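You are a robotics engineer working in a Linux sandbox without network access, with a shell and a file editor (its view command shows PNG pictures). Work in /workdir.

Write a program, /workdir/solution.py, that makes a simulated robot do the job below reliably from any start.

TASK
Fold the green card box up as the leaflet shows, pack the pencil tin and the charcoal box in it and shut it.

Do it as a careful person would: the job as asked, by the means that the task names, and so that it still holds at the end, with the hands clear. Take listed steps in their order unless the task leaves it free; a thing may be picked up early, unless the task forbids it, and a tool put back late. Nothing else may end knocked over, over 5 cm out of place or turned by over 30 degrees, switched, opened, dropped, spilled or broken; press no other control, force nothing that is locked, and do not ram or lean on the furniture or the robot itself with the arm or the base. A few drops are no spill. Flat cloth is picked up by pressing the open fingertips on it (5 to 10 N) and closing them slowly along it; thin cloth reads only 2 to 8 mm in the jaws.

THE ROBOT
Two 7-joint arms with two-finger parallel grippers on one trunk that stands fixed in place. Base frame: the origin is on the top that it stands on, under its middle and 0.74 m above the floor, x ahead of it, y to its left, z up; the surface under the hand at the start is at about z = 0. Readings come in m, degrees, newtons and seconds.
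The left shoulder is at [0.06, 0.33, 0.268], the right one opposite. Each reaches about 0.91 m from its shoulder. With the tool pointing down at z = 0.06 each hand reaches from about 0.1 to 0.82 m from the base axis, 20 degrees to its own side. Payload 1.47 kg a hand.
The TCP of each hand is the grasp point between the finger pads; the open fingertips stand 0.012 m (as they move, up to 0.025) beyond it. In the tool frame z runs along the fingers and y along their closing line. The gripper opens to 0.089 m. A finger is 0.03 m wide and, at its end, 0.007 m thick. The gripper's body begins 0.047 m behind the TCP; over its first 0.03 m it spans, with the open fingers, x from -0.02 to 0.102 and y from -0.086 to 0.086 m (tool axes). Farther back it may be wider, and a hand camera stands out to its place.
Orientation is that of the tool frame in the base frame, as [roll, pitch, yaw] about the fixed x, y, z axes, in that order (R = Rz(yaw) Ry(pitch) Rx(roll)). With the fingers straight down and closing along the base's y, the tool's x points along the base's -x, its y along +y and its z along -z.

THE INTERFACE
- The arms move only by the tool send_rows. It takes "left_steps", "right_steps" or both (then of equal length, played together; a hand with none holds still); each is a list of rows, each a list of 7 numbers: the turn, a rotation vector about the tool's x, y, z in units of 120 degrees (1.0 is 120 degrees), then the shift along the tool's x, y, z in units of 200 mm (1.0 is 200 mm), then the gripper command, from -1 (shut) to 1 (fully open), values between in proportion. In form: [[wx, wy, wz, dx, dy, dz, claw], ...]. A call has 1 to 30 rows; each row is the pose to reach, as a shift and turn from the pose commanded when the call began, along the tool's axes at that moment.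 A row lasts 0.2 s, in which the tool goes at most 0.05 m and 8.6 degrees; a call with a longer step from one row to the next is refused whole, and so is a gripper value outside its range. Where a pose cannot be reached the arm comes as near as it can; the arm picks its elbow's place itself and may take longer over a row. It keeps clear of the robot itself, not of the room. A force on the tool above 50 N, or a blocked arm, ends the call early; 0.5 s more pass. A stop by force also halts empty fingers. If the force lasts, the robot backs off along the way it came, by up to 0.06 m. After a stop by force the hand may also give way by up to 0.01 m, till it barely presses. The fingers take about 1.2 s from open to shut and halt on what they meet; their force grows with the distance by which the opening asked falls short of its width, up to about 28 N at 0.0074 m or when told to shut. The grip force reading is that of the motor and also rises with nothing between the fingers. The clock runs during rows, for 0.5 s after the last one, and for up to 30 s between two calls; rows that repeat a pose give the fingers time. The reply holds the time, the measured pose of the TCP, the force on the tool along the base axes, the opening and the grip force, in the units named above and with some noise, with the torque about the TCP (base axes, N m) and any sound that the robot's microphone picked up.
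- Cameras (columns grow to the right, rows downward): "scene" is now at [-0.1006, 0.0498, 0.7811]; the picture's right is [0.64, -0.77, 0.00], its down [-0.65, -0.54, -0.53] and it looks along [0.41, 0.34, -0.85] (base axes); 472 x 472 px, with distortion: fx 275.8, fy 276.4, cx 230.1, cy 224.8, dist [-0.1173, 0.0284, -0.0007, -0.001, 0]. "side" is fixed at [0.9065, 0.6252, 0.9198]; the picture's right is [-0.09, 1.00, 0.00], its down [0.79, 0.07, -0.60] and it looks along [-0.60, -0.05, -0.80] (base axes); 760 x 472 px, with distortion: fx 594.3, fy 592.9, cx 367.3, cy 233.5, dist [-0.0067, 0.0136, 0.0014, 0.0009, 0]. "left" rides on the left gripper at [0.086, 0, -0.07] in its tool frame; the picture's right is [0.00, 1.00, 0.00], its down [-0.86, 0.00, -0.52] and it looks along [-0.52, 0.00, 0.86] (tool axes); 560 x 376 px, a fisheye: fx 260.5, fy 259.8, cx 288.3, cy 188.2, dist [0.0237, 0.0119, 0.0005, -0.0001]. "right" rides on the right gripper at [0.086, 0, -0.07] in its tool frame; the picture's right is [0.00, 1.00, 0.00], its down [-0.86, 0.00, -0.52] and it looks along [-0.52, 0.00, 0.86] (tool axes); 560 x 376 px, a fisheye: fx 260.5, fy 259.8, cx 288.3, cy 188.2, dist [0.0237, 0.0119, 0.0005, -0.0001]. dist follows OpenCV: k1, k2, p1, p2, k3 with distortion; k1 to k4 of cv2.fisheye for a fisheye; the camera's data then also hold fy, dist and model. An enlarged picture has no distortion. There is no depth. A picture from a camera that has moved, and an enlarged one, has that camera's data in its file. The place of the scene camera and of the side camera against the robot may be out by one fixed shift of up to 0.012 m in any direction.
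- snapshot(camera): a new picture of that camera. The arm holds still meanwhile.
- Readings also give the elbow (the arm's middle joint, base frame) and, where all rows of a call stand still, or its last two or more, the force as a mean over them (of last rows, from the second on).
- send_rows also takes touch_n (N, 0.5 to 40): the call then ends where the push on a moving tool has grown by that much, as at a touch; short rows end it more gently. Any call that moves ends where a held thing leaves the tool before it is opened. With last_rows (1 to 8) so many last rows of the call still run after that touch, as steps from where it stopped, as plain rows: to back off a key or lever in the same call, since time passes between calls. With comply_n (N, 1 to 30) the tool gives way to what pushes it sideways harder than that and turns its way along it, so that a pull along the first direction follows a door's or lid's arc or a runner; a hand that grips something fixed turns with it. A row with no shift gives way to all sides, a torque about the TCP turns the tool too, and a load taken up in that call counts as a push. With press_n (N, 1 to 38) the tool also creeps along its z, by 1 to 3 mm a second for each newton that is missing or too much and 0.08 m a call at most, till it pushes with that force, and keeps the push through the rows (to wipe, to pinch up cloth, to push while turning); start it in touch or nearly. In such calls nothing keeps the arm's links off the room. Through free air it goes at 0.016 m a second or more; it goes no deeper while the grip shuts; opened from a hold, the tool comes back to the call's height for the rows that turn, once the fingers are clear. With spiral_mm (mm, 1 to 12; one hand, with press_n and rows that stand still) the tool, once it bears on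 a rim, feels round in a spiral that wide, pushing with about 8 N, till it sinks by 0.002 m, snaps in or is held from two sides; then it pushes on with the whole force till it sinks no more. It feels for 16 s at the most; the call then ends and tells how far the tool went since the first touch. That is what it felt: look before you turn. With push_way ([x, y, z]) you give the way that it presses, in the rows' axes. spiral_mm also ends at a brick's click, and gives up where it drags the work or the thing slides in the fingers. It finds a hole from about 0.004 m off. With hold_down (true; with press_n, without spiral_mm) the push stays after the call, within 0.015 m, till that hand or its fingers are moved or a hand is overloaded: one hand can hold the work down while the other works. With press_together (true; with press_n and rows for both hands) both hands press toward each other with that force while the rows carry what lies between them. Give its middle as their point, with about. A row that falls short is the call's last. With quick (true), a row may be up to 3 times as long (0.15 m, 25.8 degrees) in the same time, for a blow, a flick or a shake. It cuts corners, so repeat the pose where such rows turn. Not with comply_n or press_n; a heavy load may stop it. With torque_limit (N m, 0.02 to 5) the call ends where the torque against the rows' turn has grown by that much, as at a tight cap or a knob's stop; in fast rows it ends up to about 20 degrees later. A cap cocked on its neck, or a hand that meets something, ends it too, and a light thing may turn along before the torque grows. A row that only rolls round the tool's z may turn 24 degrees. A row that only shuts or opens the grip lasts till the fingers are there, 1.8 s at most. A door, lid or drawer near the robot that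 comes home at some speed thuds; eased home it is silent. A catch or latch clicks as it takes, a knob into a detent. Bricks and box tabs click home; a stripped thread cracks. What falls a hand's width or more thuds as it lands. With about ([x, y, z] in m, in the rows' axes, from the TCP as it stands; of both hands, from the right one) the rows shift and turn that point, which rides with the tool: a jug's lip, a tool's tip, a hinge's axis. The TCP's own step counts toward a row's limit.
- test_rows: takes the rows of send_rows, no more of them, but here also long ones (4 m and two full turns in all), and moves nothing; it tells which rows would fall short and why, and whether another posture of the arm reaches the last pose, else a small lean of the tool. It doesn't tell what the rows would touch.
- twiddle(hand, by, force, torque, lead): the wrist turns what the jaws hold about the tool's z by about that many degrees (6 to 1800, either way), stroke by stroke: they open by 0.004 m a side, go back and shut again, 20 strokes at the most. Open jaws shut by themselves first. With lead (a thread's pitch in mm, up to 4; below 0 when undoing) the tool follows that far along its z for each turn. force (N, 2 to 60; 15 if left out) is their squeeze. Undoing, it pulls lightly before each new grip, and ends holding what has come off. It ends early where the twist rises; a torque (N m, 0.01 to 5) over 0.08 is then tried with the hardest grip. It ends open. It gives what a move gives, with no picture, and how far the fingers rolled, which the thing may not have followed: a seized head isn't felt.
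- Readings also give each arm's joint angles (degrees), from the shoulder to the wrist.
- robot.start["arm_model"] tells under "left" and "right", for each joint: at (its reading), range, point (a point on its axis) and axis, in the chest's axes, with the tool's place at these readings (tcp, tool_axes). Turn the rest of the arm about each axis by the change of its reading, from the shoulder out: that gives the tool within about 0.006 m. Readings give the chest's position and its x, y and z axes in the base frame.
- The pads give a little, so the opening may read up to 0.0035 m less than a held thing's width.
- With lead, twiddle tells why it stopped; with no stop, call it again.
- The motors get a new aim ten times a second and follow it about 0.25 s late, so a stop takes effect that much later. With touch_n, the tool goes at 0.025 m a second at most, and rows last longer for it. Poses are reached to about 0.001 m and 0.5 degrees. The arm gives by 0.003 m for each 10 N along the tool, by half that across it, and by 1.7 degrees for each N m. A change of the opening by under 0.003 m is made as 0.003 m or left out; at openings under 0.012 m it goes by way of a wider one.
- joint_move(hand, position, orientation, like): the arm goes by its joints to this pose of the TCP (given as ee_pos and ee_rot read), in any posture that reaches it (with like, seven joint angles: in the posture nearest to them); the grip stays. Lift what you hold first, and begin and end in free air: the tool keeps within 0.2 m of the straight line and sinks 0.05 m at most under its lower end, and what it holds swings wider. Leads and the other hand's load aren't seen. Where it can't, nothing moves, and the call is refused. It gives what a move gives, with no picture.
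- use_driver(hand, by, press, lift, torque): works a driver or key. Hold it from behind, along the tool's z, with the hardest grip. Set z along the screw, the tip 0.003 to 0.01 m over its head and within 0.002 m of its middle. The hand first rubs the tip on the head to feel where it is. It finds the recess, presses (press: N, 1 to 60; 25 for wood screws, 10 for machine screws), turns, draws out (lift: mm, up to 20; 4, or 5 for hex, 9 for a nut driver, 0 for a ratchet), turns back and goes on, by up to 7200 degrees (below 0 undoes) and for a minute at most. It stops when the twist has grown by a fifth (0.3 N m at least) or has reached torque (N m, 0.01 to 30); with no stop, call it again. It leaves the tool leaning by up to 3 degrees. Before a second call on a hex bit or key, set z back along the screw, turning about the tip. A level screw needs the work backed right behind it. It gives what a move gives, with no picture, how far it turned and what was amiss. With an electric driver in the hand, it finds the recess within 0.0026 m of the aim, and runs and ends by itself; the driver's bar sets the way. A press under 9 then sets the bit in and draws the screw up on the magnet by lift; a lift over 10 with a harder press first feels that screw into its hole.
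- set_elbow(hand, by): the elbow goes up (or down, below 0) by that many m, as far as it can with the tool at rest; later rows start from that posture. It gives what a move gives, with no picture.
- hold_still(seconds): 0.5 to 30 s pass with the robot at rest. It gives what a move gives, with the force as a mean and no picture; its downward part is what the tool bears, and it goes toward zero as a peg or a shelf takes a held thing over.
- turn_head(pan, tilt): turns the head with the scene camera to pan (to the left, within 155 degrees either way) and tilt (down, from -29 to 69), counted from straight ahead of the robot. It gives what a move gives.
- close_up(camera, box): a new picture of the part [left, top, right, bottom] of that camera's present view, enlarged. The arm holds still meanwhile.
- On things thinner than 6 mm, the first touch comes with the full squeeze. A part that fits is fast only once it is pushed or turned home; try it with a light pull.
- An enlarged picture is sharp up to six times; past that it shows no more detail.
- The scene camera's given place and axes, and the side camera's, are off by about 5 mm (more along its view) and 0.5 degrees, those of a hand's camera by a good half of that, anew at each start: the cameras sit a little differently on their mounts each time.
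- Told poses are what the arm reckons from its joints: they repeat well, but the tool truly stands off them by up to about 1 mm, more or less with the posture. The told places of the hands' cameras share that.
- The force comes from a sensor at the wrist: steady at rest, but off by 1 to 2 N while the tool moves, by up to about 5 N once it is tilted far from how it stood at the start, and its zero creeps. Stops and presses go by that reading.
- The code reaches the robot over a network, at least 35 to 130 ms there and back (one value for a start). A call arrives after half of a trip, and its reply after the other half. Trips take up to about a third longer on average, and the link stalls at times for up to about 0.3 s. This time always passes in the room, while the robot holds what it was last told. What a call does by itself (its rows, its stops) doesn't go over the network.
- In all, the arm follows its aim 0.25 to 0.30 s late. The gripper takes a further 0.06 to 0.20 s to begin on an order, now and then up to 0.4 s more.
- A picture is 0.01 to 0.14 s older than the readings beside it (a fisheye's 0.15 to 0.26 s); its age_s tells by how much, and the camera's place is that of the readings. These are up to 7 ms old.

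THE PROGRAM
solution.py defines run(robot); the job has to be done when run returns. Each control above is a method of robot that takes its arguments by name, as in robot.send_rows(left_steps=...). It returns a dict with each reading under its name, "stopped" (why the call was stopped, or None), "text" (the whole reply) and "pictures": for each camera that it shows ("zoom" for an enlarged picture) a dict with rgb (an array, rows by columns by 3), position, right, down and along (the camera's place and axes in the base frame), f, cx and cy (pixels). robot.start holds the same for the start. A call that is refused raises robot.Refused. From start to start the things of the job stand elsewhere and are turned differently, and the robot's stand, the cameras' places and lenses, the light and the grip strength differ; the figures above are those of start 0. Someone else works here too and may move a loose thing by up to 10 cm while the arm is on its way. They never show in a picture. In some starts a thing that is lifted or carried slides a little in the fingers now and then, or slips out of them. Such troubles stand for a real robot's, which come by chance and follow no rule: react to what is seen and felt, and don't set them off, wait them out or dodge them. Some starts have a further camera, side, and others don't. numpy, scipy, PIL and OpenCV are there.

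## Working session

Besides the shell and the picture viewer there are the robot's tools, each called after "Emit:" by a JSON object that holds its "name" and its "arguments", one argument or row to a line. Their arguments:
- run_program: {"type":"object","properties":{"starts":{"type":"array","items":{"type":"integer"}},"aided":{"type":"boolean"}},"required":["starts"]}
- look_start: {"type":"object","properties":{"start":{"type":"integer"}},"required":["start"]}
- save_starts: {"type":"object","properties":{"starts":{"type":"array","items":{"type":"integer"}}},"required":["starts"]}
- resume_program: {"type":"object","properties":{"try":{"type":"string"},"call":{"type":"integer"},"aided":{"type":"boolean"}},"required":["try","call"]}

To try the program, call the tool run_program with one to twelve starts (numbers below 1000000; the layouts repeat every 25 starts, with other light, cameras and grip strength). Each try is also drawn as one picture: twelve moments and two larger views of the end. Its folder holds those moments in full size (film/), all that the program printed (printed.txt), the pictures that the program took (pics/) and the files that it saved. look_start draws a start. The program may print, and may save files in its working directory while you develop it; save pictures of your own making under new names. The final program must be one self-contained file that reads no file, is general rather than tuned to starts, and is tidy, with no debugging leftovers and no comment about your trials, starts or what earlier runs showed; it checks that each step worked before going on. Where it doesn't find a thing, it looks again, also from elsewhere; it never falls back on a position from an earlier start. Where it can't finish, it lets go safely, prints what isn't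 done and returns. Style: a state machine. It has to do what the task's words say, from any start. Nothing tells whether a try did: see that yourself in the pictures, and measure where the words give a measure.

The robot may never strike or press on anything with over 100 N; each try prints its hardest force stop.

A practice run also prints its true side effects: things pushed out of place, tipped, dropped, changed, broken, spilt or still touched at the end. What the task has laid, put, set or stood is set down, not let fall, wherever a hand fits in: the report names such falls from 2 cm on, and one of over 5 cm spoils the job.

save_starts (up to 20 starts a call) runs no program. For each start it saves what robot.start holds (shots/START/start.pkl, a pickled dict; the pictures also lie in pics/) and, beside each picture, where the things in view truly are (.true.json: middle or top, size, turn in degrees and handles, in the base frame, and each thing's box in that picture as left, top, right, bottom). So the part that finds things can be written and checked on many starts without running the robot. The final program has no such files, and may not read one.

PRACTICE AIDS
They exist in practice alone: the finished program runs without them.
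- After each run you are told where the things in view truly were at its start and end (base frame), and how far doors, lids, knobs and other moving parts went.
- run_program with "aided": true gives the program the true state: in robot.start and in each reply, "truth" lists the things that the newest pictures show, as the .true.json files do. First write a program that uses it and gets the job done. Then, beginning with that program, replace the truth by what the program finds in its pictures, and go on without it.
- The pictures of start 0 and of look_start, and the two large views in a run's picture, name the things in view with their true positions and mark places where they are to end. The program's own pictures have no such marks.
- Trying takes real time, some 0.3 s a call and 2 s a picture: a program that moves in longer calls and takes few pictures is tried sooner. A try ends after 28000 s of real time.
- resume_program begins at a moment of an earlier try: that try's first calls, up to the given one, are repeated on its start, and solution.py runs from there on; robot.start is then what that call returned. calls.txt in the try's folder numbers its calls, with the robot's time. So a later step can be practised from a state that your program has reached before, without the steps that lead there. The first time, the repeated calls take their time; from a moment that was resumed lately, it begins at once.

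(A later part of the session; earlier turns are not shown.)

```bash
cd /workdir && cat src/30_plan.py
```

```text
# ---------------------------------------------------------------------------------- where to work

STEADY, WORKING = 0, 1
HOLD_TILT, HOVER = 47, 0.085
ENOUGH, AMPLE = 0.012, 0.024
MOVE_COST = 0.15
SIGN = {"right": 1, "left": -1}
TRAY = {"front wall": 89.5, "wall top": 84, "inner wall": 95,
        **{f"{side} {part}": 89.5 for side in SIGN for part in ("side", "front ear")}}
OPEN = {"back wall": 44, "lid": 12}
SHUT = {"back wall": 88, "lid": 94, "flap": 86}


class Need:
    """Fingertip points (x, y, z and maybe a tilt about x, in the box's frame) that a hand must reach,
    turned in one of these ways."""

    def __init__(self, role, width, turns, *points, offset=np.eye(4)):
        self.role, self.width, self.turns, self.points = role, width, turns, np.array([p[:3] for p in points])
        self.poses = np.array([[tip(rx(sum(p[3:])) @ R, p[:3], width) @ offset for p in points] for R in turns])
        self.tilts = any(len(p) > 3 for p in points)


class Stage:
    """The room that a piece of work takes: the creases that it sets, points that must lie on the table,
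    and the hands' needs, that of a steady hand first."""

    def __init__(self, result, firm, *needs):
        self.result, self.needs = result, needs
        self.firm = np.vstack([rectangle(0.16, 0.16), np.reshape(firm, (-1, 3))])


def upright(*cameras):
    return [down(camera) for camera in cameras]


def holding(y, way, leans, lead=0.0):
    """The lower edge of the shut fingertips on the card at y. The hand leans about a point that lies lead behind them."""
    y, z = y - lead * sin(HOLD_TILT) * sin(way), lead * cos(HOLD_TILT)
    return Need(STEADY, 0, [leaning(way + lean, HOLD_TILT) for lean in leans], (0, y, z), (0, y, z + 0.08), offset=shift(x=0.015, z=lead))


def lid_finger(tilt):
    return [leaning(way, tilt, camera) for way in (-90, -100, -80, -110, -70) for camera in (90, -90)]


def work_stages():
    """name: the ways in which that step can be done."""
    straight, wide = (0, 8, -8, 16, -16), (0, 15, -15, 30, -30, 45, -45)
    between_ears = holding(0.064, -90, straight, 0.03)
    stages = {
        "front wall": [Stage(TRAY, [(0, -0.205, 0)], between_ears,
                             Need(WORKING, 0.045, upright(0, 180), (0, -0.176, 0), (0, -0.07, 0.005),
                                  (0, -0.158, 0.068, 38), (0, -0.06, 0.043, 38), (0, -0.075, HOVER)))],
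        "flap": [Stage({"flap": 58}, [(0, 0.34, 0)], holding(0.19, 90, wide + (60, -60, 75, -75, 90, -90)),
                       Need(WORKING, 0.03, upright(0, 180), (0, 0.321, 0, -5), (0, 0.25, 0.03, -16), (0, 0.28, 0.09, -16)))],
        "back wall": [Stage(OPEN, [],
                            Need(STEADY, 0.035, upright(0, 180), (0, FRONT_WALL_Y, 0.03), (0, FRONT_WALL_Y, 0.03, 12)),
                            Need(WORKING, 0, lid_finger(50), *[(0, y, 0.015) for y in (0.36, 0.33, 0.3, 0.268)],
                                 (0, 0.22, 0.11), (0, 0.165, 0.135), (0, 0.135, 0.03), (0, 0.11, 0.035), (0, 0.085, 0.04)))],
        "lid": [Stage(SHUT, [], Need(STEADY, 0, [leaning(90, 25, 180)], (0, -0.13, 0.04), (0, -0.08, 0.055, -15)),
                      Need(WORKING, 0, lid_finger(45), (0, 0.22, 0.08), (0, 0.08, 0.125), (0, 0.015, 0.06)))],
    }
    for name, y in PACKED_Y.items():
        stages[name] = [Stage({}, [], Need(WORKING, 0.06, upright(0, 180), (0, y, 0.008), (0, y, 0.09)))]
    for side, s in SIGN.items():
        leans = np.array([0, 10, -10, 20, 30, 40, 50, 60]) * s
        stages[f"{side} side"] = [
            Stage({f"{side} side": 88, f"{side} front ear": -20, f"{side} back ear": -20}, [(s * 0.155, end * 0.02, 0)],
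                  holding(end * 0.058, end * -90, end * leans),
                  Need(WORKING, 0.06, upright(end * -90), (s * 0.118, end * 0.02, 0), (s * 0.02, end * -0.035, 0.02),
                       (s * 0.118, end * 0.02, HOVER)))
            for end in (1, -1)]
        stages[f"{side} wing"] = [
            Stage({f"{side} wing": 92}, [(s * 0.14, y, 0), (0, 0.28, 0)], holding(y + end * 0.027, end * -90, end * leans[:n]),
                  Need(WORKING, 0.04, upright(end * -90), (s * 0.116, y, 0), (s * 0.03, y - end * 0.05, 0.015),
                       (s * 0.116, y, HOVER)))
            for end, y, n in ((1, 0.235, 8), (-1, 0.205, 4))]
        for ear, end, holds in (("back", 1, [holding(0.262, -90, wide), holding(-0.058, 90, straight)]),
                                ("front", -1, [between_ears])):
            sweep = Need(WORKING, 0, upright(0, 180, -90), (s * 0.135, end * 0.1, 0.01), (s * 0.105, end * 0.125, 0.01),
                         (s * 0.05, end * 0.055, 0.01), (s * 0.125, end * 0.05, 0.05), (s * 0.05, end * 0.095, 0.075))
            stages[f"{side} {ear} ear"] = [Stage({f"{side} {ear} ear": 92}, hold.points[0] * [1, 1.1, 0], hold, sweep) for hold in holds]
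    return stages


STAGES = work_stages()


def wall_grips(angles):
    """The poses (in the box's frame) at which a hand can take the box by a wall that stands."""
    grips = []
    if angles["inner wall"] > 80:
        grips += [tip(R, (x, FRONT_WALL_Y, 0.03)) for x in (0, 0.03, -0.03) for R in upright(0, 180)]
    for side, s in SIGN.items():
        if angles[f"{side} side"] > 75 and angles["back wall"] < 20:
            grips += [tip(R, (s * 0.0865, y, 0.03)) for y in (0, 0.04, -0.04) for R in upright(-90, 90)]
    return np.array(grips)


def edge_pushes():
    """Where a push turns the flat blank: a frame on its edge with x inward, the point that it turns about, and which way."""
    middle, gyration, pushes = np.array([0, 0.06, 0]), 0.145, []
    edges = ((123, 245, 180), (123, 195, 180), (71, 305, 197), (134, -100, 180), (136, -50, 180), (82, -168, 180), (110, -137, 90))
    for (x, y, way), s in itertools.product(edges, (1, -1)):
        edge = flat((s * x / 1000, y / 1000, 90 + s * (way - 90)))
        lever = np.cross(edge[:3, 3] - middle, edge[:3, 0])[2]
        pushes.append((edge, middle + gyration ** 2 / lever * edge[:3, 1], np.sign(lever)))
    return pushes


# Where the open fingertips can press on the flat blank, the most central first.
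DRAG_SPOTS = np.array([(x, y, CARD) for y in (0, 0.05, -0.05, 0.1, -0.1, 0.15, 0.2, -0.145, 0.245, 0.285)
                       for x in (0, 0.035, -0.035, 0.09, -0.09) if abs(x) < 0.04 or abs(y) < 0.11])


def in_parts(function, places, size=2000):
    return np.concatenate([function(places[i:i + size]) for i in range(0, max(len(places), 1), size)])


def chain(successors, node):
    """A node and those that follow it in a tree of shortest ways."""
    return [node] + (chain(successors, successors[node]) if successors[node] >= 0 else [])


def card_room(room, card, firm, places):
    """The room that the card has toward the furniture and the table's edge, and what stands up toward the robot."""
    B = flat(places)
    return np.minimum.reduce([room.to_furniture(apply(B, card)).min(-1) - 0.003, room.on_table(apply(B, firm)).min(-1) + 0.005,
                              room.to_robot(apply(B, card[card[:, 2] > 0.015])).min(-1, initial=1) + 0.005])


def wrist_room(joints):
    """A wrist that passes its straight position on the way through these postures flips over, unless it is hardly turned aside."""
    passes = joints[..., 5].min(-1) * joints[..., 5].max(-1) < 0
    return np.where(passes, 0.001 * (32 - abs(joints[..., 4]).max(-1)), 1)


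def rate(room, stage, card, hands, places):
    """For each place, the room (up to AMPLE) that a stage has there, then the best turn for each of its needs."""
    B, rating = flat(places), np.zeros((len(places), 1 + len(stage.needs)))
    score = rating[:, 0]
    score[:] = np.minimum(card_room(room, card, stage.firm, places), AMPLE)
    steady = np.zeros((len(places), len(hand_balls(0)) + ARM_BALLS, 3))
    for k, need in enumerate(stage.needs):
        best, leans = np.full(len(places), -1.0), need.turns[0][2, 2] > -0.99
        in_reach = norm(apply(B, need.points) - SHOULDER[hands[need.role]] * [1, 1, 0]).max(-1) < (0.88 if leans else 0.75)
        for j, poses in enumerate(need.poses):
            rows = np.nonzero((score > 0) & (best < score) & in_reach)[0]
            joints = (solve_in_turn if need.role == WORKING and leans else solve)(hands[need.role], B[rows, None] @ poses)
            centres, radii, free = room.fit(hands[need.role], B[rows, None] @ poses, need.width, joints)
            free = np.minimum(np.minimum(free.min(-1), wrist_room(joints) if need.tilts else 1), score[rows])
            if k:
                mine, other = (centres[free > 0], radii), (steady[rows[free > 0], None], radii)
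                arms_apart = np.minimum(apart(some(mine, 0, ARM_BALLS), other), apart(some(mine, ARM_BALLS), some(other, 0, ARM_BALLS)))
                free[free > 0] = np.minimum(free[free > 0], arms_apart.min(-1) - room.caution)
            better = free > best[rows]
            best[rows[better]], rating[rows[better], 1 + k] = free[better], j
            if need.role == STEADY:
                steady[rows[better]] = centres[better, 0]
        score[:] = best
    return rating


def grip_room(room, grips, places):
    """The room that the best grip of either hand has at each place."""
    B, best = flat(places), np.full(len(places), -1.0)
    for hand, grip in itertools.product(HANDS, grips):
        rows = np.nonzero((best < AMPLE) & (norm(places[:, :2] - SHOULDER[hand][:2]) < 0.82))[0]
        best[rows] = np.maximum(best[rows], room.fit(hand, B[rows] @ grip, 0.035)[2])
    return best


def drag_room(room, places):
    """The room that the best spot for drawing the flat blank has at each place."""
    cells = np.round(apply(flat(places), DRAG_SPOTS) / 0.02)
    cells, index = np.unique(cells[..., 0] + 1j * cells[..., 1], return_inverse=True)
    spots = 0.02 * np.c_[cells.real, cells.imag, 0 * cells.real]
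    free = grip_room(room, [tip(R, (0, 0, CARD)) for R in upright(0, 90, 180, -90)], spots)
    return np.minimum(free, room.on_table(spots) - 0.04)[index].reshape(len(places), -1).max(-1) - 0.01


def near_item(name, places, points, radii=0.0):
    """How near these points or balls come to a loose thing at each of its places."""
    def nearest(part):
        outside = abs(apply(np.linalg.inv(flat(part)), points)) - np.array(ITEMS[name]) * [0.5, 0.5, 1]
        return (norm(np.maximum(outside, 0)) - radii).min(-1)

    return in_parts(nearest, places, 200)


def near_items(card, items, places):
    """How near the card, at each of its places, comes to the loose things (name: place)."""
    nearest = np.ones(len(places))
    for name, place in items.items():
        x, y, _ = coordinates(np.linalg.inv(flat(place)), apply(flat(places), card))
        nearest = np.minimum(nearest, np.maximum(abs(x) - ITEMS[name][0] / 2, abs(y) - ITEMS[name][1] / 2).min(-1))
    return nearest


class Map:
    """The places that the box can be slid to from where it is, each with the cost of the way there."""

    def __init__(self, room, angles, items, start, reach, turn):
        grips, card = wall_grips(angles), card_points(angles, 0.05)
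        step = np.array([0.02, 0.02, 7.5] if turn else [0.01, 0.01, 7.5])
        half = np.round([reach, reach, turn] / step).astype(int)
        cells = np.argwhere(np.ones(2 * half + 1))
        places = start + (cells - half) * step
        inside = (room.on_table(places * [1, 1, 0]) > 0.03) & (room.to_leaflet(places * [1, 1, 0]) > 0.07)
        cells, places = cells[inside], places[inside]
        free = in_parts(lambda part: card_room(room, card, rectangle(0.15, 0.15), part), places)
        origin = np.argmin(norm((places - start) / step))
        least = min(0, free[origin] - 0.002)
        rows = np.nonzero(free > least)[0]
        handled = in_parts(lambda part: grip_room(room, grips, part), places[rows]) if len(grips) else drag_room(room, places[rows])
        free[rows] = np.minimum(free[rows], handled)
        keep = (free > least) | (np.arange(len(free)) == origin)
        cells, self.places, free, origin = cells[keep], places[keep], free[keep], keep[:origin].sum()
        blocked = in_parts(lambda part: near_items(card, items, part), self.places) < 0.02
        toll = 1 + 3 * np.clip(1 - free / AMPLE, 0, 3) + 2 * blocked
        a, b = cKDTree(cells).query_pairs(1.8, output_type="ndarray").T
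        lengths = norm((self.places[a] - self.places[b]) * [1, 1, 0.002 if len(grips) else 0.004]) * (toll[a] + toll[b]) / 2
        graph = coo_matrix((lengths, (a, b)), (len(cells), len(cells)))
        self.cost, self.previous = dijkstra(graph, directed=False, indices=origin, return_predecessors=True)
        self.cost = 0.5 * np.log1p(self.cost / 0.5) + MOVE_COST * blocked
        self.step = step * (half > 0)

    def route(self, node):
        return self.places[chain(self.previous, node)[::-1]]


class Station:
    """A step's stage at the best of some places, with its hands (steady, working) and how each is turned."""

    def __init__(self, room, angles, name, stage, hands, places):
        self.name, self.stage, self.hands = name, stage, hands
        self.card = np.vstack([card_points(angles, 0.05), card_points({**angles, **stage.result}, 0.05)])
        rating = in_parts(lambda part: rate(room, stage, self.card, hands, part), places)
        self.rooms, best = rating[:, 0], np.argmax(rating[:, 0])
        self.place, self.room, self.route = places[best], rating[best, 0], places[best, None]
        self.turns = [need.turns[int(j)] for need, j in zip(stage.needs, rating[best, 1:])]
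        self.poses = [need.poses[int(j)] for need, j in zip(stage.needs, rating[best, 1:])]

    def room_for(self, name, places):
        """How far a loose thing at these places is from the box on its route, and from the hands at their work."""
        card = apply(flat(np.vstack([self.route[:-1:3], self.place])), self.card).reshape(-1, 3)
        nearest = near_item(name, places, card)
        for need, poses in zip(self.stage.needs, self.poses):
            balls = hand_balls(need.width)
            centres = apply(flat(self.place) @ poses, balls[:, :3]).reshape(-1, 3)
            nearest = np.minimum(nearest, near_item(name, places, centres, np.tile(balls[:, 3], len(poses))))
        return nearest


def stations(room, angles, names, places):
    return [Station(room, angles, name, stage, (OTHER[hand], hand), places)
            for name in names for stage in STAGES[name] for hand in HANDS]


def cramped(room):
    """What too little room is worth, as a way to slide the box."""
    return np.where(room > 0, 10 * (AMPLE - room) + 80 * np.maximum(ENOUGH - room, 0), np.inf)


def find_station(room, angles, items, place, names, later):
    """A station for one of these steps that has room, takes little moving of the box and suits the later steps too."""
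    here = stations(room, angles, names, place[None])
    best = max(here, key=lambda station: station.room)
    if best.room >= ENOUGH:
        return best
    ranges = ((0.16, 45), (0.3, 75), (1.1, 195)) if len(wall_grips(angles)) else ((0.16, 0), (0.3, 0), (1.1, 120))
    for reach, turn in ranges:
        area = Map(room, angles, items, place, reach, turn)
        found = stations(room, angles, names, area.places)
        costs = np.array([area.cost + cramped(station.rooms) for station in found])
        if costs.min() < 2 * reach + 0.1:
            break
    if MOVE_COST + costs.min() >= cramped(best.room):
        if best.room <= 0:
            raise Failed(f"found no place with room for the {names[0]}")
        return best
    cost = costs.min(0)
    if reach > 1 and "front wall" in later:
        roomy = np.max([other.rooms for other in stations(room, {**angles, **TRAY}, ["front wall"], area.places)], 0)
        cost += 2 * cKDTree(area.places[roomy >= roomy.max() - 0.008, :2]).query(area.places[:, :2])[0] * (roomy.max() > 0)
    nodes = np.nonzero(cost < cost.min() + 3 * MOVE_COST)[0]
    for name in (names[1:] and names) + later[:3]:
        if len(nodes):
            nodes = nodes[np.max([other.rooms for other in stations(room, angles, [name], area.places[nodes])], 0) > ENOUGH + 0.004]
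            cost[nodes] -= MOVE_COST
    node = np.argmin(cost)
    best, route = found[np.argmin(costs[:, node])], area.route(node)
    around = np.array(list(itertools.product((0, -0.3, 0.3), repeat=3))) * area.step
    best = Station(room, angles, best.name, best.stage, best.hands, route[-1] + around)
    best.route = np.vstack([route, best.place])
    return best
```

```bash
cd /workdir && cat src/40_arms.py
```

```text
# ---------------------------------------------------------------------------------- moving the arms

# The room that a travelling arm keeps: to its limits and the robot; hand and elbow to the leaflet, then to the walls;
# to the table and what is on it; hand and elbow to the other arm.
MARGINS = np.array([0.008, 0.014, 0.022, 0.022, 0.02, 0.02, 0.012, 0.014, 0.028, 0.028])
DRIFT = 0.03
LOAD, LOAD_RADIUS = np.array([(x, 0, 0.005) for x in (-0.045, 0, 0.045)]), 0.028


def polar(hand, M, joints):
    """A pose as azimuth, radius and height about the shoulder, the fingers' lean (two numbers)
    and their roll, counted the way round that the last joint is turned."""
    offset = M[:3, 3] - SHOULDER[hand]
    R = rz(-heading(offset)) @ M[:3, :3]
    lean = unit(np.cross(-UP, R[:, 2])) * np.degrees(np.arccos(np.clip(-R[2, 2], -1, 1)))
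    roll = wrap(heading(spin(lean).T @ R[:, 0]) + joints[6]) - joints[6]
    return np.array([heading(offset), norm(offset[:2]), M[2, 3], lean[0], lean[1], roll])


def from_polar(hand, q):
    azimuth, radius, height, _, _, roll = q.T
    position = np.stack([radius * cos(azimuth), radius * sin(azimuth), height], -1) + SHOULDER[hand] * [1, 1, 0]
    return pose(rz(azimuth) @ spin(q[:, 3:] * [1, 1, 0]) @ down(roll), position)


def rows_between(a, b):
    """About how many rows it takes from one polar pose to another."""
    azimuth, radius, height, lean_x, lean_y, roll = (b - a).T
    length = np.sqrt((np.radians(azimuth) * (a + b).T[1] / 2) ** 2 + radius ** 2 + height ** 2)
    return np.maximum(length / 0.038, np.sqrt(lean_x ** 2 + lean_y ** 2 + (azimuth + roll) ** 2) / 7.6) + 0.1 * length / 0.038


def drift(hand, M, joints, planned):
    """How far apart the arm's links are in two postures for one pose."""
    return norm(posture(hand, M, 0, joints)[0] - posture(hand, M, 0, planned)[0]).max()


def sag(hand, M, joints):
    """How much the elbow has to rise to be where the plans reckon with, or None if it needn't."""
    planned = solve(hand, M)
    rise = np.diff(links(hand, np.array([joints, planned]))[:, 3, 3, 2])[0]
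    return max(rise + 0.003, 0.01) if drift(hand, M, joints, planned) > (DRIFT if rise > -0.001 else 4 * DRIFT) else None


class Arms:
    """Both arms: their last readings and orders, straight moves, and ways round what stands in the room."""

    def __init__(self, robot):
        self.robot, self.reading = robot, robot.start
        self.aim = {hand: self.pose(hand) for hand in HANDS}
        self.opening = {hand: self.width(hand) for hand in HANDS}
        self.room, self.clutter = None, None
        self.busy, self.loaded = None, None
        self.random = np.random.default_rng(0)

    def call(self, control, **arguments):
        try:
            reply = getattr(self.robot, control)(**arguments)
        except self.robot.Refused as refusal:
            raise Failed(f"{control} was refused: {refusal}") from refusal
        self.reading = {**self.reading, **reply}
        return reply

    def pose(self, hand):
        turn = Rotation.from_euler("xyz", self.reading[f"{hand}_ee_rot"], degrees=True)
        return pose(turn.as_matrix(), self.reading[f"{hand}_ee_pos"])

    def width(self, hand):
        return self.reading[f"{hand}_gripper_width"]

    def force(self, hand):
        return np.array(self.reading[f"{hand}_ft_force"])

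    def joints(self, hand):
        return np.array(self.reading[f"{hand}_joint angles"]) * MIRROR[hand]

    def balls(self, hand):
        return posture(hand, self.pose(hand), self.width(hand), self.joints(hand))[:2]

    def wait(self, seconds):
        self.call("hold_still", seconds=float(seconds))

    def row(self, hand, goal, width):
        aim = self.aim[hand]
        step = aim[:3, :3].T @ (goal[:3, 3] - aim[:3, 3])
        return np.r_[turn_between(aim, goal) / 120, step / 0.2, np.clip(width / 0.0445 - 1, -1, 1)]

    def move(self, hand, *waypoints, step=0.04, turn=8.0, pause=0, **options):
        """Goes straight through poses or (pose, opening) pairs. Tells whether touch_n ended the move."""
        track, start, opening = [], self.aim[hand], self.opening[hand]
        for waypoint in waypoints:
            goal, width = waypoint if isinstance(waypoint, tuple) else (waypoint, opening)
            distance, angle = gap(start, goal)
            n = int(np.ceil(max(distance / step, angle / turn, abs(width - opening) / 0.015, 1) - 1e-6))
            track += [(between(start, goal, i / n), opening + (width - opening) * i / n) for i in range(1, n + 1)]
            start, opening = goal, width
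        track += [(start, opening)] * pause
        for _ in range(len(track) + 5):
            rows = list(itertools.takewhile(lambda r: abs(r).max() <= 1, (self.row(hand, *entry) for entry in track[:30])))
            reply = self.call("send_rows", **{f"{hand}_steps": np.array(rows).tolist()}, **options)
            stopped, done = reply["stopped"], len(rows)
            if stopped and (number := re.search(r"row (\d+)", stopped)):
                done = min(int(number.group(1)), done)
            self.aim[hand], self.opening[hand] = track[done - 1]
            if any("out of reach" in key for key in reply) and gap(self.aim[hand], self.pose(hand))[0] > 0.006:
                self.aim[hand] = self.pose(hand)
                raise Cramped(f"the {hand} arm falls short")
            if stopped or "press_n" in options:
                self.aim[hand] = self.pose(hand)
            if stopped and "touch_n" in options and "as much as" in stopped:
                return True
            if stopped and ("left the tool" not in stopped or hand == self.loaded):
                raise Failed(f"the {hand} arm was stopped: {stopped}")
            track = track[done - 1 if stopped else done:]
            if not track:
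                return False
        raise Failed(f"the {hand} arm keeps being stopped")

    def arrive(self, hand, tolerance=0.0012):
        """Makes sure, in free air, that the hand is where it was sent."""
        goal = self.aim[hand]
        for attempt in range(4):
            distance, angle = gap(self.pose(hand), goal)
            if distance < tolerance * max(1, attempt) and angle < 0.7 * max(1, attempt):
                return
            if attempt == 0:
                self.wait(0.5)
                continue
            self.aim[hand] = self.pose(hand)
            if attempt == 3 or distance > 0.05:
                raise Cramped(f"the {hand} hand doesn't get to where it was sent")
            self.move(hand, goal, step=0.01, pause=2)

    def straighten(self, hand):
        """Brings a sunken elbow back up."""
        for _ in range(6):
            before = self.joints(hand)
            if rise := sag(hand, self.aim[hand], before):
                self.call("set_elbow", hand=hand, by=float(rise))
            if drift(hand, self.aim[hand], self.joints(hand), before) < 0.01:
                return

    def grip(self, hand, width):
        self.move(hand, (self.aim[hand], width), pause=2)
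        return self.width(hand)

    def lift(self, hand, height, step=0.02):
        """Straight up to a TCP at least that high, as far as the arm can."""
        with contextlib.suppress(Cramped):
            self.move(hand, shift(z=max(0, height - self.aim[hand][2, 3])) @ self.aim[hand], step=step)
        self.aim[hand] = self.pose(hand)

    def clearance(self, hand, poses, width, clutter, others, joints=None):
        """For each pose, the room left in each of the respects that MARGINS lists; others is a set of balls or None."""
        centres, radii, gaps = self.room.gaps(hand, poses, width, joints)
        tool = some((centres, radii), LOWER_BALLS)
        if hand == self.loaded:
            load = apply(poses, LOAD)
            tool = np.hstack([tool[0], load]), np.r_[tool[1], [LOAD_RADIUS] * len(LOAD)]
            gaps[:, 1:3] = np.minimum(gaps[:, 1:3], np.stack([self.room.to_robot(load), self.room.to_furniture(load)], -1).min(1) - LOAD_RADIUS)
        return np.c_[gaps, (tool[0][..., 2] - tool[1]).min(-1), apart(tool, (clutter, 0.005 + 0.12 * np.maximum(clutter[:, 2] - 0.06, 0))),
                     np.transpose([apart(part, others) if others else np.ones(len(poses))
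                                   for part in (tool, some((centres, radii), 0, LOWER_BALLS))])]

    def scatter(self, ends, count):
        """Random polar poses near two ends and between them, some with the arm drawn in."""
        random, scale = self.random, np.linspace(0.05, 1, count) ** 0.7
        nearer = random.integers(0, 2, count)
        poses = ends[nearer] + random.random((count, 1)) ** 2 * (ends[1 - nearer] - ends[nearer]) * 0.6
        poses += random.normal(size=poses.shape) * scale[:, None] * [14, 0, 0, 5, 5, 25]
        poses[:, 1] += scale * (random.uniform(0.2, 0.6, count) - poses[:, 1]) * (random.random(count) < 0.6)
        poses[:, 2] = np.minimum(poses[:, 2] + scale * random.uniform(0, 0.35, count), max(TRAVEL_Z, ends[:, 2].max()))
        erect, in_plane, rolled = random.random((3, count)) < scale ** 0.5 / 2
        poses[erect, 3:5] *= 0.3
        poses[in_plane, 3], poses[in_plane, 4] = 0, ends[nearer[in_plane], 4]
        poses[rolled, 5] = ends[np.argmax(abs(ends[:, 4])), 5]
        low, high = ends.min(0), ends.max(0)
        poses[::8] = random.uniform([low[0], 0.17, 0.19, 0, 0, low[5] - 40], [high[0], 0.23, TRAVEL_Z, 0, 0, high[5] + 40], poses[::8].shape)
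        return poses

    def way(self, hand, goal, width, others, care=1.0):
        """A short way to the goal that keeps clear, or None, as legs: poses and the joint angles at their end.
        It is sought in a net of random poses."""
        ends, clutter = np.array([self.aim[hand], goal]), self.clutter()
        postures = np.array([self.joints(hand), solve(hand, goal)])
        at_ends = self.clearance(hand, ends, width, clutter, others, postures)
        nodes = np.array([polar(hand, *end) for end in zip(ends, postures)])
        twist = max(35 / care ** 2, abs(self.joints(hand) - solve(hand, ends[0]))[3:].max() + 10)

        def keeps_clear(poses, joints=None, grace=0.0):
            away = norm(poses[:, None, :3, 3] - ends[:, :3, 3])
            needed = np.minimum(care * MARGINS, (at_ends - 0.003 + 0.12 * care ** 2 * away[..., None]).min(1))
            return (self.clearance(hand, poses, width, clutter, others, joints) >= needed - grace).all(-1)

        def leg(a, b, joints):
            """The poses from node a to node b and the joint angles at its end, if the arm gets there in good posture."""
            poses = from_polar(hand, np.linspace(nodes[a], nodes[b], 2 * int(rows_between(nodes[a], nodes[b]) + 1) + 1))
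            if not keeps_clear(poses[1::3], grace=0.03).all():
                return None
            joints = np.vstack([joints, solve_in_turn(hand, poses[1:], joints)])
            planned = solve(hand, poses[-1])
            if abs(joints[-1] - planned)[3:].max() < twist and keeps_clear(poses, joints).all():
                return list(poses[2::2]), planned if sag(hand, poses[-1], joints[-1]) else joints[-1]
            return None

        def free(polars):
            return in_parts(lambda part: keeps_clear(from_polar(hand, part), grace=0.002), polars, 300)

        if direct := leg(0, 1, self.joints(hand)):
            return [direct]
        for count in (500, 2500):
            more = self.scatter(nodes[:2], count)
            nodes = np.vstack([nodes, more[free(more)]])
            effort = rows_between(nodes[:, None], nodes) * (1 + (hand == self.loaded) * 10 * (nodes[:, 2:3] + nodes[:, 2]))
            near = effort <= np.sort(effort)[:, :12].max(1)
            near[:2] = effort[:2] <= np.sort(effort[:2])[:, :50].max(1, keepdims=True)
            a, b = np.nonzero(np.triu(near | near.T, 1))
            net = np.zeros_like(effort)
            net[a, b] = effort[a, b] * free((nodes[a] + nodes[b]) / 2)
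            for _ in range(25):
                onward = dijkstra(net, directed=False, indices=1, return_predecessors=True)[1]
                path, joints, node = [], self.joints(hand), 0
                while onward[node] >= 0:
                    step = next(((n, found) for n in chain(onward, node)[:0:-1] if (found := leg(node, n, joints))), None)
                    if not step:
                        net[node, onward[node]] = net[onward[node], node] = 0
                        break
                    node, (_, joints) = step
                    path.append(step[1])
                if node == 1:
                    return path
                if onward[0] < 0:
                    break
        return None

    def follow(self, hand, legs, width):
        """Tells whether the hand got to the end; it stops where its joints aren't as the next leg was planned."""
        for poses, joints in legs:
            self.move(hand, (poses[0], width), *poses[1:], step=0.025 if hand == self.loaded else 0.045, turn=8.4)
            self.straighten(hand)
            if abs(self.joints(hand) - joints).max() > 15 and poses is not legs[-1][0]:
                return False
        self.arrive(hand)
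        return True

    def go(self, hand, goal, width, care):
        """Tells whether the hand got to the goal on a way that keeps clear."""
        for _ in range(8):
            legs = self.way(hand, goal, max(width, self.width(hand)), self.balls(OTHER[hand]), care)
            if not legs or self.follow(hand, legs, width):
                return bool(legs)
        return False

    def give_way(self, hand, balls, shunned=None):
        """Takes the arm to a near resting pose that is clear of these balls and the other arm, and far from the shunned ones."""
        now, width, other = polar(hand, self.aim[hand], self.joints(hand)), self.opening[hand], self.balls(OTHER[hand])
        rests = np.array(list(itertools.product(MIRROR[hand][0] * np.arange(-135, 76, 10), (0.25, 0.32, 0.4, 0.5, 0.6),
                                                (0.2, TRAVEL_Z), [0], [0], {np.clip(now[5], -140, 140), now[5] / 2})))
        poses = from_polar(hand, rests)
        good = np.nonzero((self.clearance(hand, poses, width, self.clutter(), other) > MARGINS + 0.003).all(-1))[0]
        away, far = (in_parts(lambda part: apart(posture(hand, part, width), them), poses[good], 50) for them in (balls, shunned or balls))
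        effort = (0.3 * rows_between(now, rests[good]) + 200 * np.maximum(0.08 - np.minimum(away, far), 0)
                  + 0.12 * np.maximum(MIRROR[hand][0] * rests[good, 0], 0) + self.random.random(len(good)))
        for i, care in zip(good[away > 0.015][np.argsort(effort[away > 0.015])][::4], (1.0, 1.0, 0.8, 0.8, 0.6)):
            if self.go(hand, poses[i], width, care):
                return
        raise Cramped(f"the {hand} arm finds nowhere to rest")

    def make_room(self, hand, poses, width, passing=()):
        """An idle other arm gives way to the hand at these poses, and as far as it can to those that the hand is passing."""
        other, swept = OTHER[hand], []
        for part in (poses, [*poses, *passing]):
            centres, radii, _ = posture(hand, np.array(part), width)
            swept.append((centres.reshape(-1, 3), np.tile(radii, len(centres))))
        if other != self.busy and apart(swept[1], self.balls(other)) < MARGINS[-1]:
            self.give_way(other, *swept)

    def travel(self, hand, goal, width, then=()):
        """Takes the hand to the goal. An idle other arm gives way, also to the poses that then follow."""
        wide, passing = max(width, self.width(hand)), []
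        for care in (1.0, 0.8, 0.6):
            self.aim[hand] = self.pose(hand)
            with contextlib.suppress(Cramped):
                self.make_room(hand, [goal, *then], wide, passing)
                if self.go(hand, goal, width, care):
                    return
                passing = [M for poses, _ in self.way(hand, goal, wide, None) or [] for M in poses]
        raise Cramped(f"the {hand} arm finds no clear way")
```

```bash
cd /workdir && cat src/70_job.py; cat fakes.sh; cat res.sh; cat stub_dev.py; cat build.sh
```

```text
# ---------------------------------------------------------------------------------- the state machine

STEPS = (("right side", "left side"), ("right back ear", "left back ear"), ("right front ear", "left front ear"),
         ("front wall",), ("right wing", "left wing"), ("flap",), ("back wall",), ("pencil tin",), ("charcoal box",), ("lid",))
GOOD_ANGLES = {"side": (81, 98), "ear": (86, 112), "wing": (86, 106), "flap": (45, 80), "back wall": (32, 75),
               "front wall": (82, 97), "lid": (174, 190)}
TRIES, MOVES = 6, 60


class Job:
    """Each state is a method that does its part and returns the next state."""

    def __init__(self, robot):
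        self.arms = Arms(robot)
        self.eyes = Eyes(self.arms)
        self.hands = Hands(self.arms, self.eyes)
        self.done, self.worked, self.surveyed = set(), None, False
        self.failures, self.moves = 0, 0

    def remaining(self):
        return [names for group in STEPS if (names := [name for name in group if name not in self.done])]

    def survey(self):
        for hand in HANDS:
            self.arms.lift(hand, TRAVEL_Z)
        self.eyes.survey()
        self.surveyed = True
        return self.choose

    def choose(self):
        """Picks the next step and where to do it."""
        if not self.remaining():
            return self.finish
        (now, *later), eyes, hands = self.remaining(), self.eyes, self.hands
        eyes.watch_leaflet()
        station = find_station(self.arms.room, eyes.angles, eyes.loose(), place_of(eyes.box()), now, sum(later, []))
        hands.begin(station, BERTHS[self.failures % len(BERTHS)])
        if hands.obstacle():
            state = self.clear
        elif len(station.route) > 1:
            state = self.shift_box
        else:
            state = self.pack if station.name in ITEMS else self.crease
        if (state != self.crease or not hands.holds_for(station)) and hands.release():
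            eyes.look_at_box(slack=2)
            return self.choose
        return state

    def clear(self):
        """Puts a loose thing out of the way."""
        self.park(self.hands.obstacle(), HANDS)
        return self.moved

    def shift_box(self):
        hands, route = self.hands, self.hands.station.route
        if len(wall_grips(self.eyes.angles)):
            hands.slide(route)
            self.eyes.look_at_box()
        else:
            goal = route[np.argmin(np.r_[(norm(route[:, :2] - route[0, :2]) < 0.08) & (abs(route[:, 2] - route[0, 2]) < 20), False]) - 1]
            if abs(goal[2] - route[0, 2]) < 5 or not hands.nudge(goal):
                hands.drag(goal)
        return self.moved

    def moved(self):
        self.moves += 1
        if self.moves > MOVES:
            raise Failed("things don't come to lie where they should")
        return self.choose

    def crease(self):
        hands, station = self.hands, self.hands.station
        self.worked = station.name
        if station.name in ("back wall", "lid"):
            (hands.lid if station.name == "lid" else hands.back_wall)(station)
        else:
            hands.hold(station)
            {"ear": hands.ear, "wall": hands.front_wall}.get(station.name.split()[-1], hands.fold)(station)
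        return self.check

    def check(self):
        """Looks whether the crease of the last step stands as it should."""
        name, result = self.hands.station.name, self.hands.station.stage.result
        self.eyes.angles.update(result)
        self.eyes.look_at_box(self.worked)
        low, high = GOOD_ANGLES.get(name) or GOOD_ANGLES[name.split()[-1]]
        angle = self.eyes.angles[name] + (name == "lid") * self.eyes.angles["back wall"]
        if not low <= angle <= high:
            raise Failed(f"the {name} stands at {angle:.0f} degrees")
        if name in ("front wall", "lid"):
            self.eyes.angles.update(result)
        return self.step_done

    def pack(self):
        hands, name, hand = self.hands, self.hands.station.name, self.hands.station.hands[WORKING]
        grasps = item_grasps(name, (0, 8, -8))
        packed = np.array([shift(y=PACKED_Y[name], z=CARD) @ flat((0, 0, turn)) @ grasps for turn in (0, 180)])
        there = self.arms.room.fit(hand, hands.box() @ packed, 0.06)[2]
        free = np.minimum(np.minimum(hands.grasp_room(name, hand, grasps, self.eyes.items[name][None])[0], there.max(0)), ENOUGH)
        i = np.argmax(free)
        if free[i] < 0.004:
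            self.park(name, [hand])
            return self.moved
        hands.pick(name, hand, grasps[i])
        hands.put_in_box(name, packed[np.argmax(there[:, i]), i])
        return self.step_done

    def park(self, name, takers):
        """Moves a loose thing to where it is in nobody's way and one of these hands can take it up."""
        hands, room, eyes = self.hands, self.arms.room, self.eyes
        start, grasps = eyes.items[name], item_grasps(name, (0, 8, -8, 15, -15, 30, -30))
        places = np.array([(x, y, start[2] + turn) for x in np.arange(-0.2, 0.8, 0.03) for y in np.arange(-0.9, 0.9, 0.03)
                           for turn in range(0, 360, 30)])
        corners = apply(flat(places), rectangle(*ITEMS[name][:2]))
        places = places[np.minimum(room.on_table(corners), room.to_furniture(corners)).min(-1) > 0.03]
        free = np.max([in_parts(lambda part: hands.grasp_room(name, taker, grasps[:2], part).max(1), places) for taker in takers], 0)
        places, free = places[free > AMPLE], free[free > AMPLE]
        away = np.minimum(hands.station.room_for(name, places), near_item(name, places, eyes.solid_points(without=name)))
        places, free, away = (part[away > hands.berth + 0.015] for part in (places, free, away))
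        bare = eyes.shot("scene").evidence("bare wood", apply(flat(places), rim(rectangle(0.14, 0.08), 0.02)[0])).mean(-1)
        cost = (norm((places - start) * [1, 1, 0]) + 0.0005 * abs(wrap(places[:, 2] - start[2])) - 0.15 * bare
                + 3 * np.maximum(0.16 - away, 0) + 5 * np.maximum(0.05 - free, 0))
        options = []
        for hand in HANDS:
            free = np.minimum(hands.grasp_room(name, hand, grasps, start[None])[0], ENOUGH)
            detour = 0.6 * (behind_mast(hand, places) != behind_mast(hand, start))
            for i in np.argsort(-free, kind="stable")[:min(4, (free > 0).sum())]:
                there = in_parts(lambda part: hands.grasp_room(name, hand, grasps[i, None], part)[:, 0], places)
                options += [(cost[k] + detour[k] + cramped(free[i]) + cramped(there[k]) + 0.005 * i, hand, i, k) for k in np.nonzero(there > ENOUGH)[0]]
        if not options:
            return self.make_way(name)
        _, hand, i, k = min(options)
        hands.pick(name, hand, grasps[i])
        return hands.put(name, flat(places[k]) @ grasps[i], places[k])

    def make_way(self, name):
        """Slides the box away from a loose thing that no hand can get at."""
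        room, eyes = self.arms.room, self.eyes
        area = Map(room, eyes.angles, eyes.loose(), eyes.place, 0.2, 15)
        near = near_items(card_points(eyes.angles, 0.03), {name: eyes.items[name]}, area.places)
        route = area.route(np.argmin(area.cost + 10 * np.maximum(0.1 - near, 0)))
        if len(route) < 2 or not len(wall_grips(eyes.angles)):
            raise Failed(f"found no way to move the {name}")
        self.hands.begin(Station(room, eyes.angles, name, Stage({}, []), HANDS, route[-1:]))
        self.hands.slide(route)
        eyes.look_at_box()

    def step_done(self):
        self.done.add(self.hands.station.name)
        self.worked, self.failures, self.moves, self.arms.room.caution = None, 0, 0, 0.0
        return self.choose

    def after(self, failure):
        """The state that follows a failure."""
        harmless = isinstance(failure, (Changed, Cramped))
        self.moves += 2 * harmless
        self.failures += not harmless or self.moves > MOVES
        if isinstance(failure, Cramped) and self.surveyed:
            self.arms.room.caution = (self.arms.room.caution + 0.006) % 0.02
        return self.recover if self.failures < TRIES else self.finish if self.failures == TRIES else None

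    def recover(self):
        """Hands off, then a fresh look."""
        self.let_go()
        if not self.surveyed:
            return self.survey
        self.eyes.taken &= self.done
        self.eyes.look_at_box(self.worked, slack=2)
        return self.choose

    def let_go(self):
        arms = self.arms
        if arms.loaded:
            self.hands.unload()
        for hand in HANDS:
            if not self.hands.holding or hand != self.hands.holding[0]:
                arms.aim[hand] = arms.pose(hand)
                if arms.reading[f"{hand}_grip_force"] > 10 and arms.width(hand) > 0.0005:
                    arms.grip(hand, arms.width(hand) + 0.015)
                arms.lift(hand, 0.12)
        self.hands.release()
        self.eyes.tie(None)
        arms.busy = None

    def finish(self):
        self.let_go()


def run(robot):
    job = Job(robot)
    state = job.survey
    while state:
        try:
            state = state()
        except Failed as failure:
            print(f"Trouble: {failure}.")
            state = job.after(failure)
    missing = sum(job.remaining(), [])
    print(f"Not done: {', '.join(missing)}." if missing else "The box is folded, packed and shut.")
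#!/bin/bash
# fakes.sh layouts... : run on the kinematic stand-in, two at a time
cd /workdir; export OMP_NUM_THREADS=1 OPENBLAS_NUM_THREADS=1
echo $@ | tr ' ' '\n' | xargs -P2 -I{} sh -c 'timeout 2500 python fake.py {} > /tmp/f{}.txt 2>&1'
for n in $@; do echo "== $n" $(grep -c '^# [0-9]' /tmp/f$n.txt) states; grep -E '^# (TROUBLE|CRASH|END)' /tmp/f$n.txt | cut -c1-110; done
#!/bin/bash
# res.sh run call until : solution.py that resumes that pickle
sed "s#PKL#$1/job_$(printf %03d $2).pkl#; s#UNTIL#${3:+\"}${3:-None}${3:+\"}#" stub_res.py > solution.py; cat solution.py
import sys; sys.path.insert(0,'/workdir'); import dev
def run(robot): dev.quiet(robot)
#!/bin/bash
cat /workdir/src/*.py > /workdir/sol.py
```

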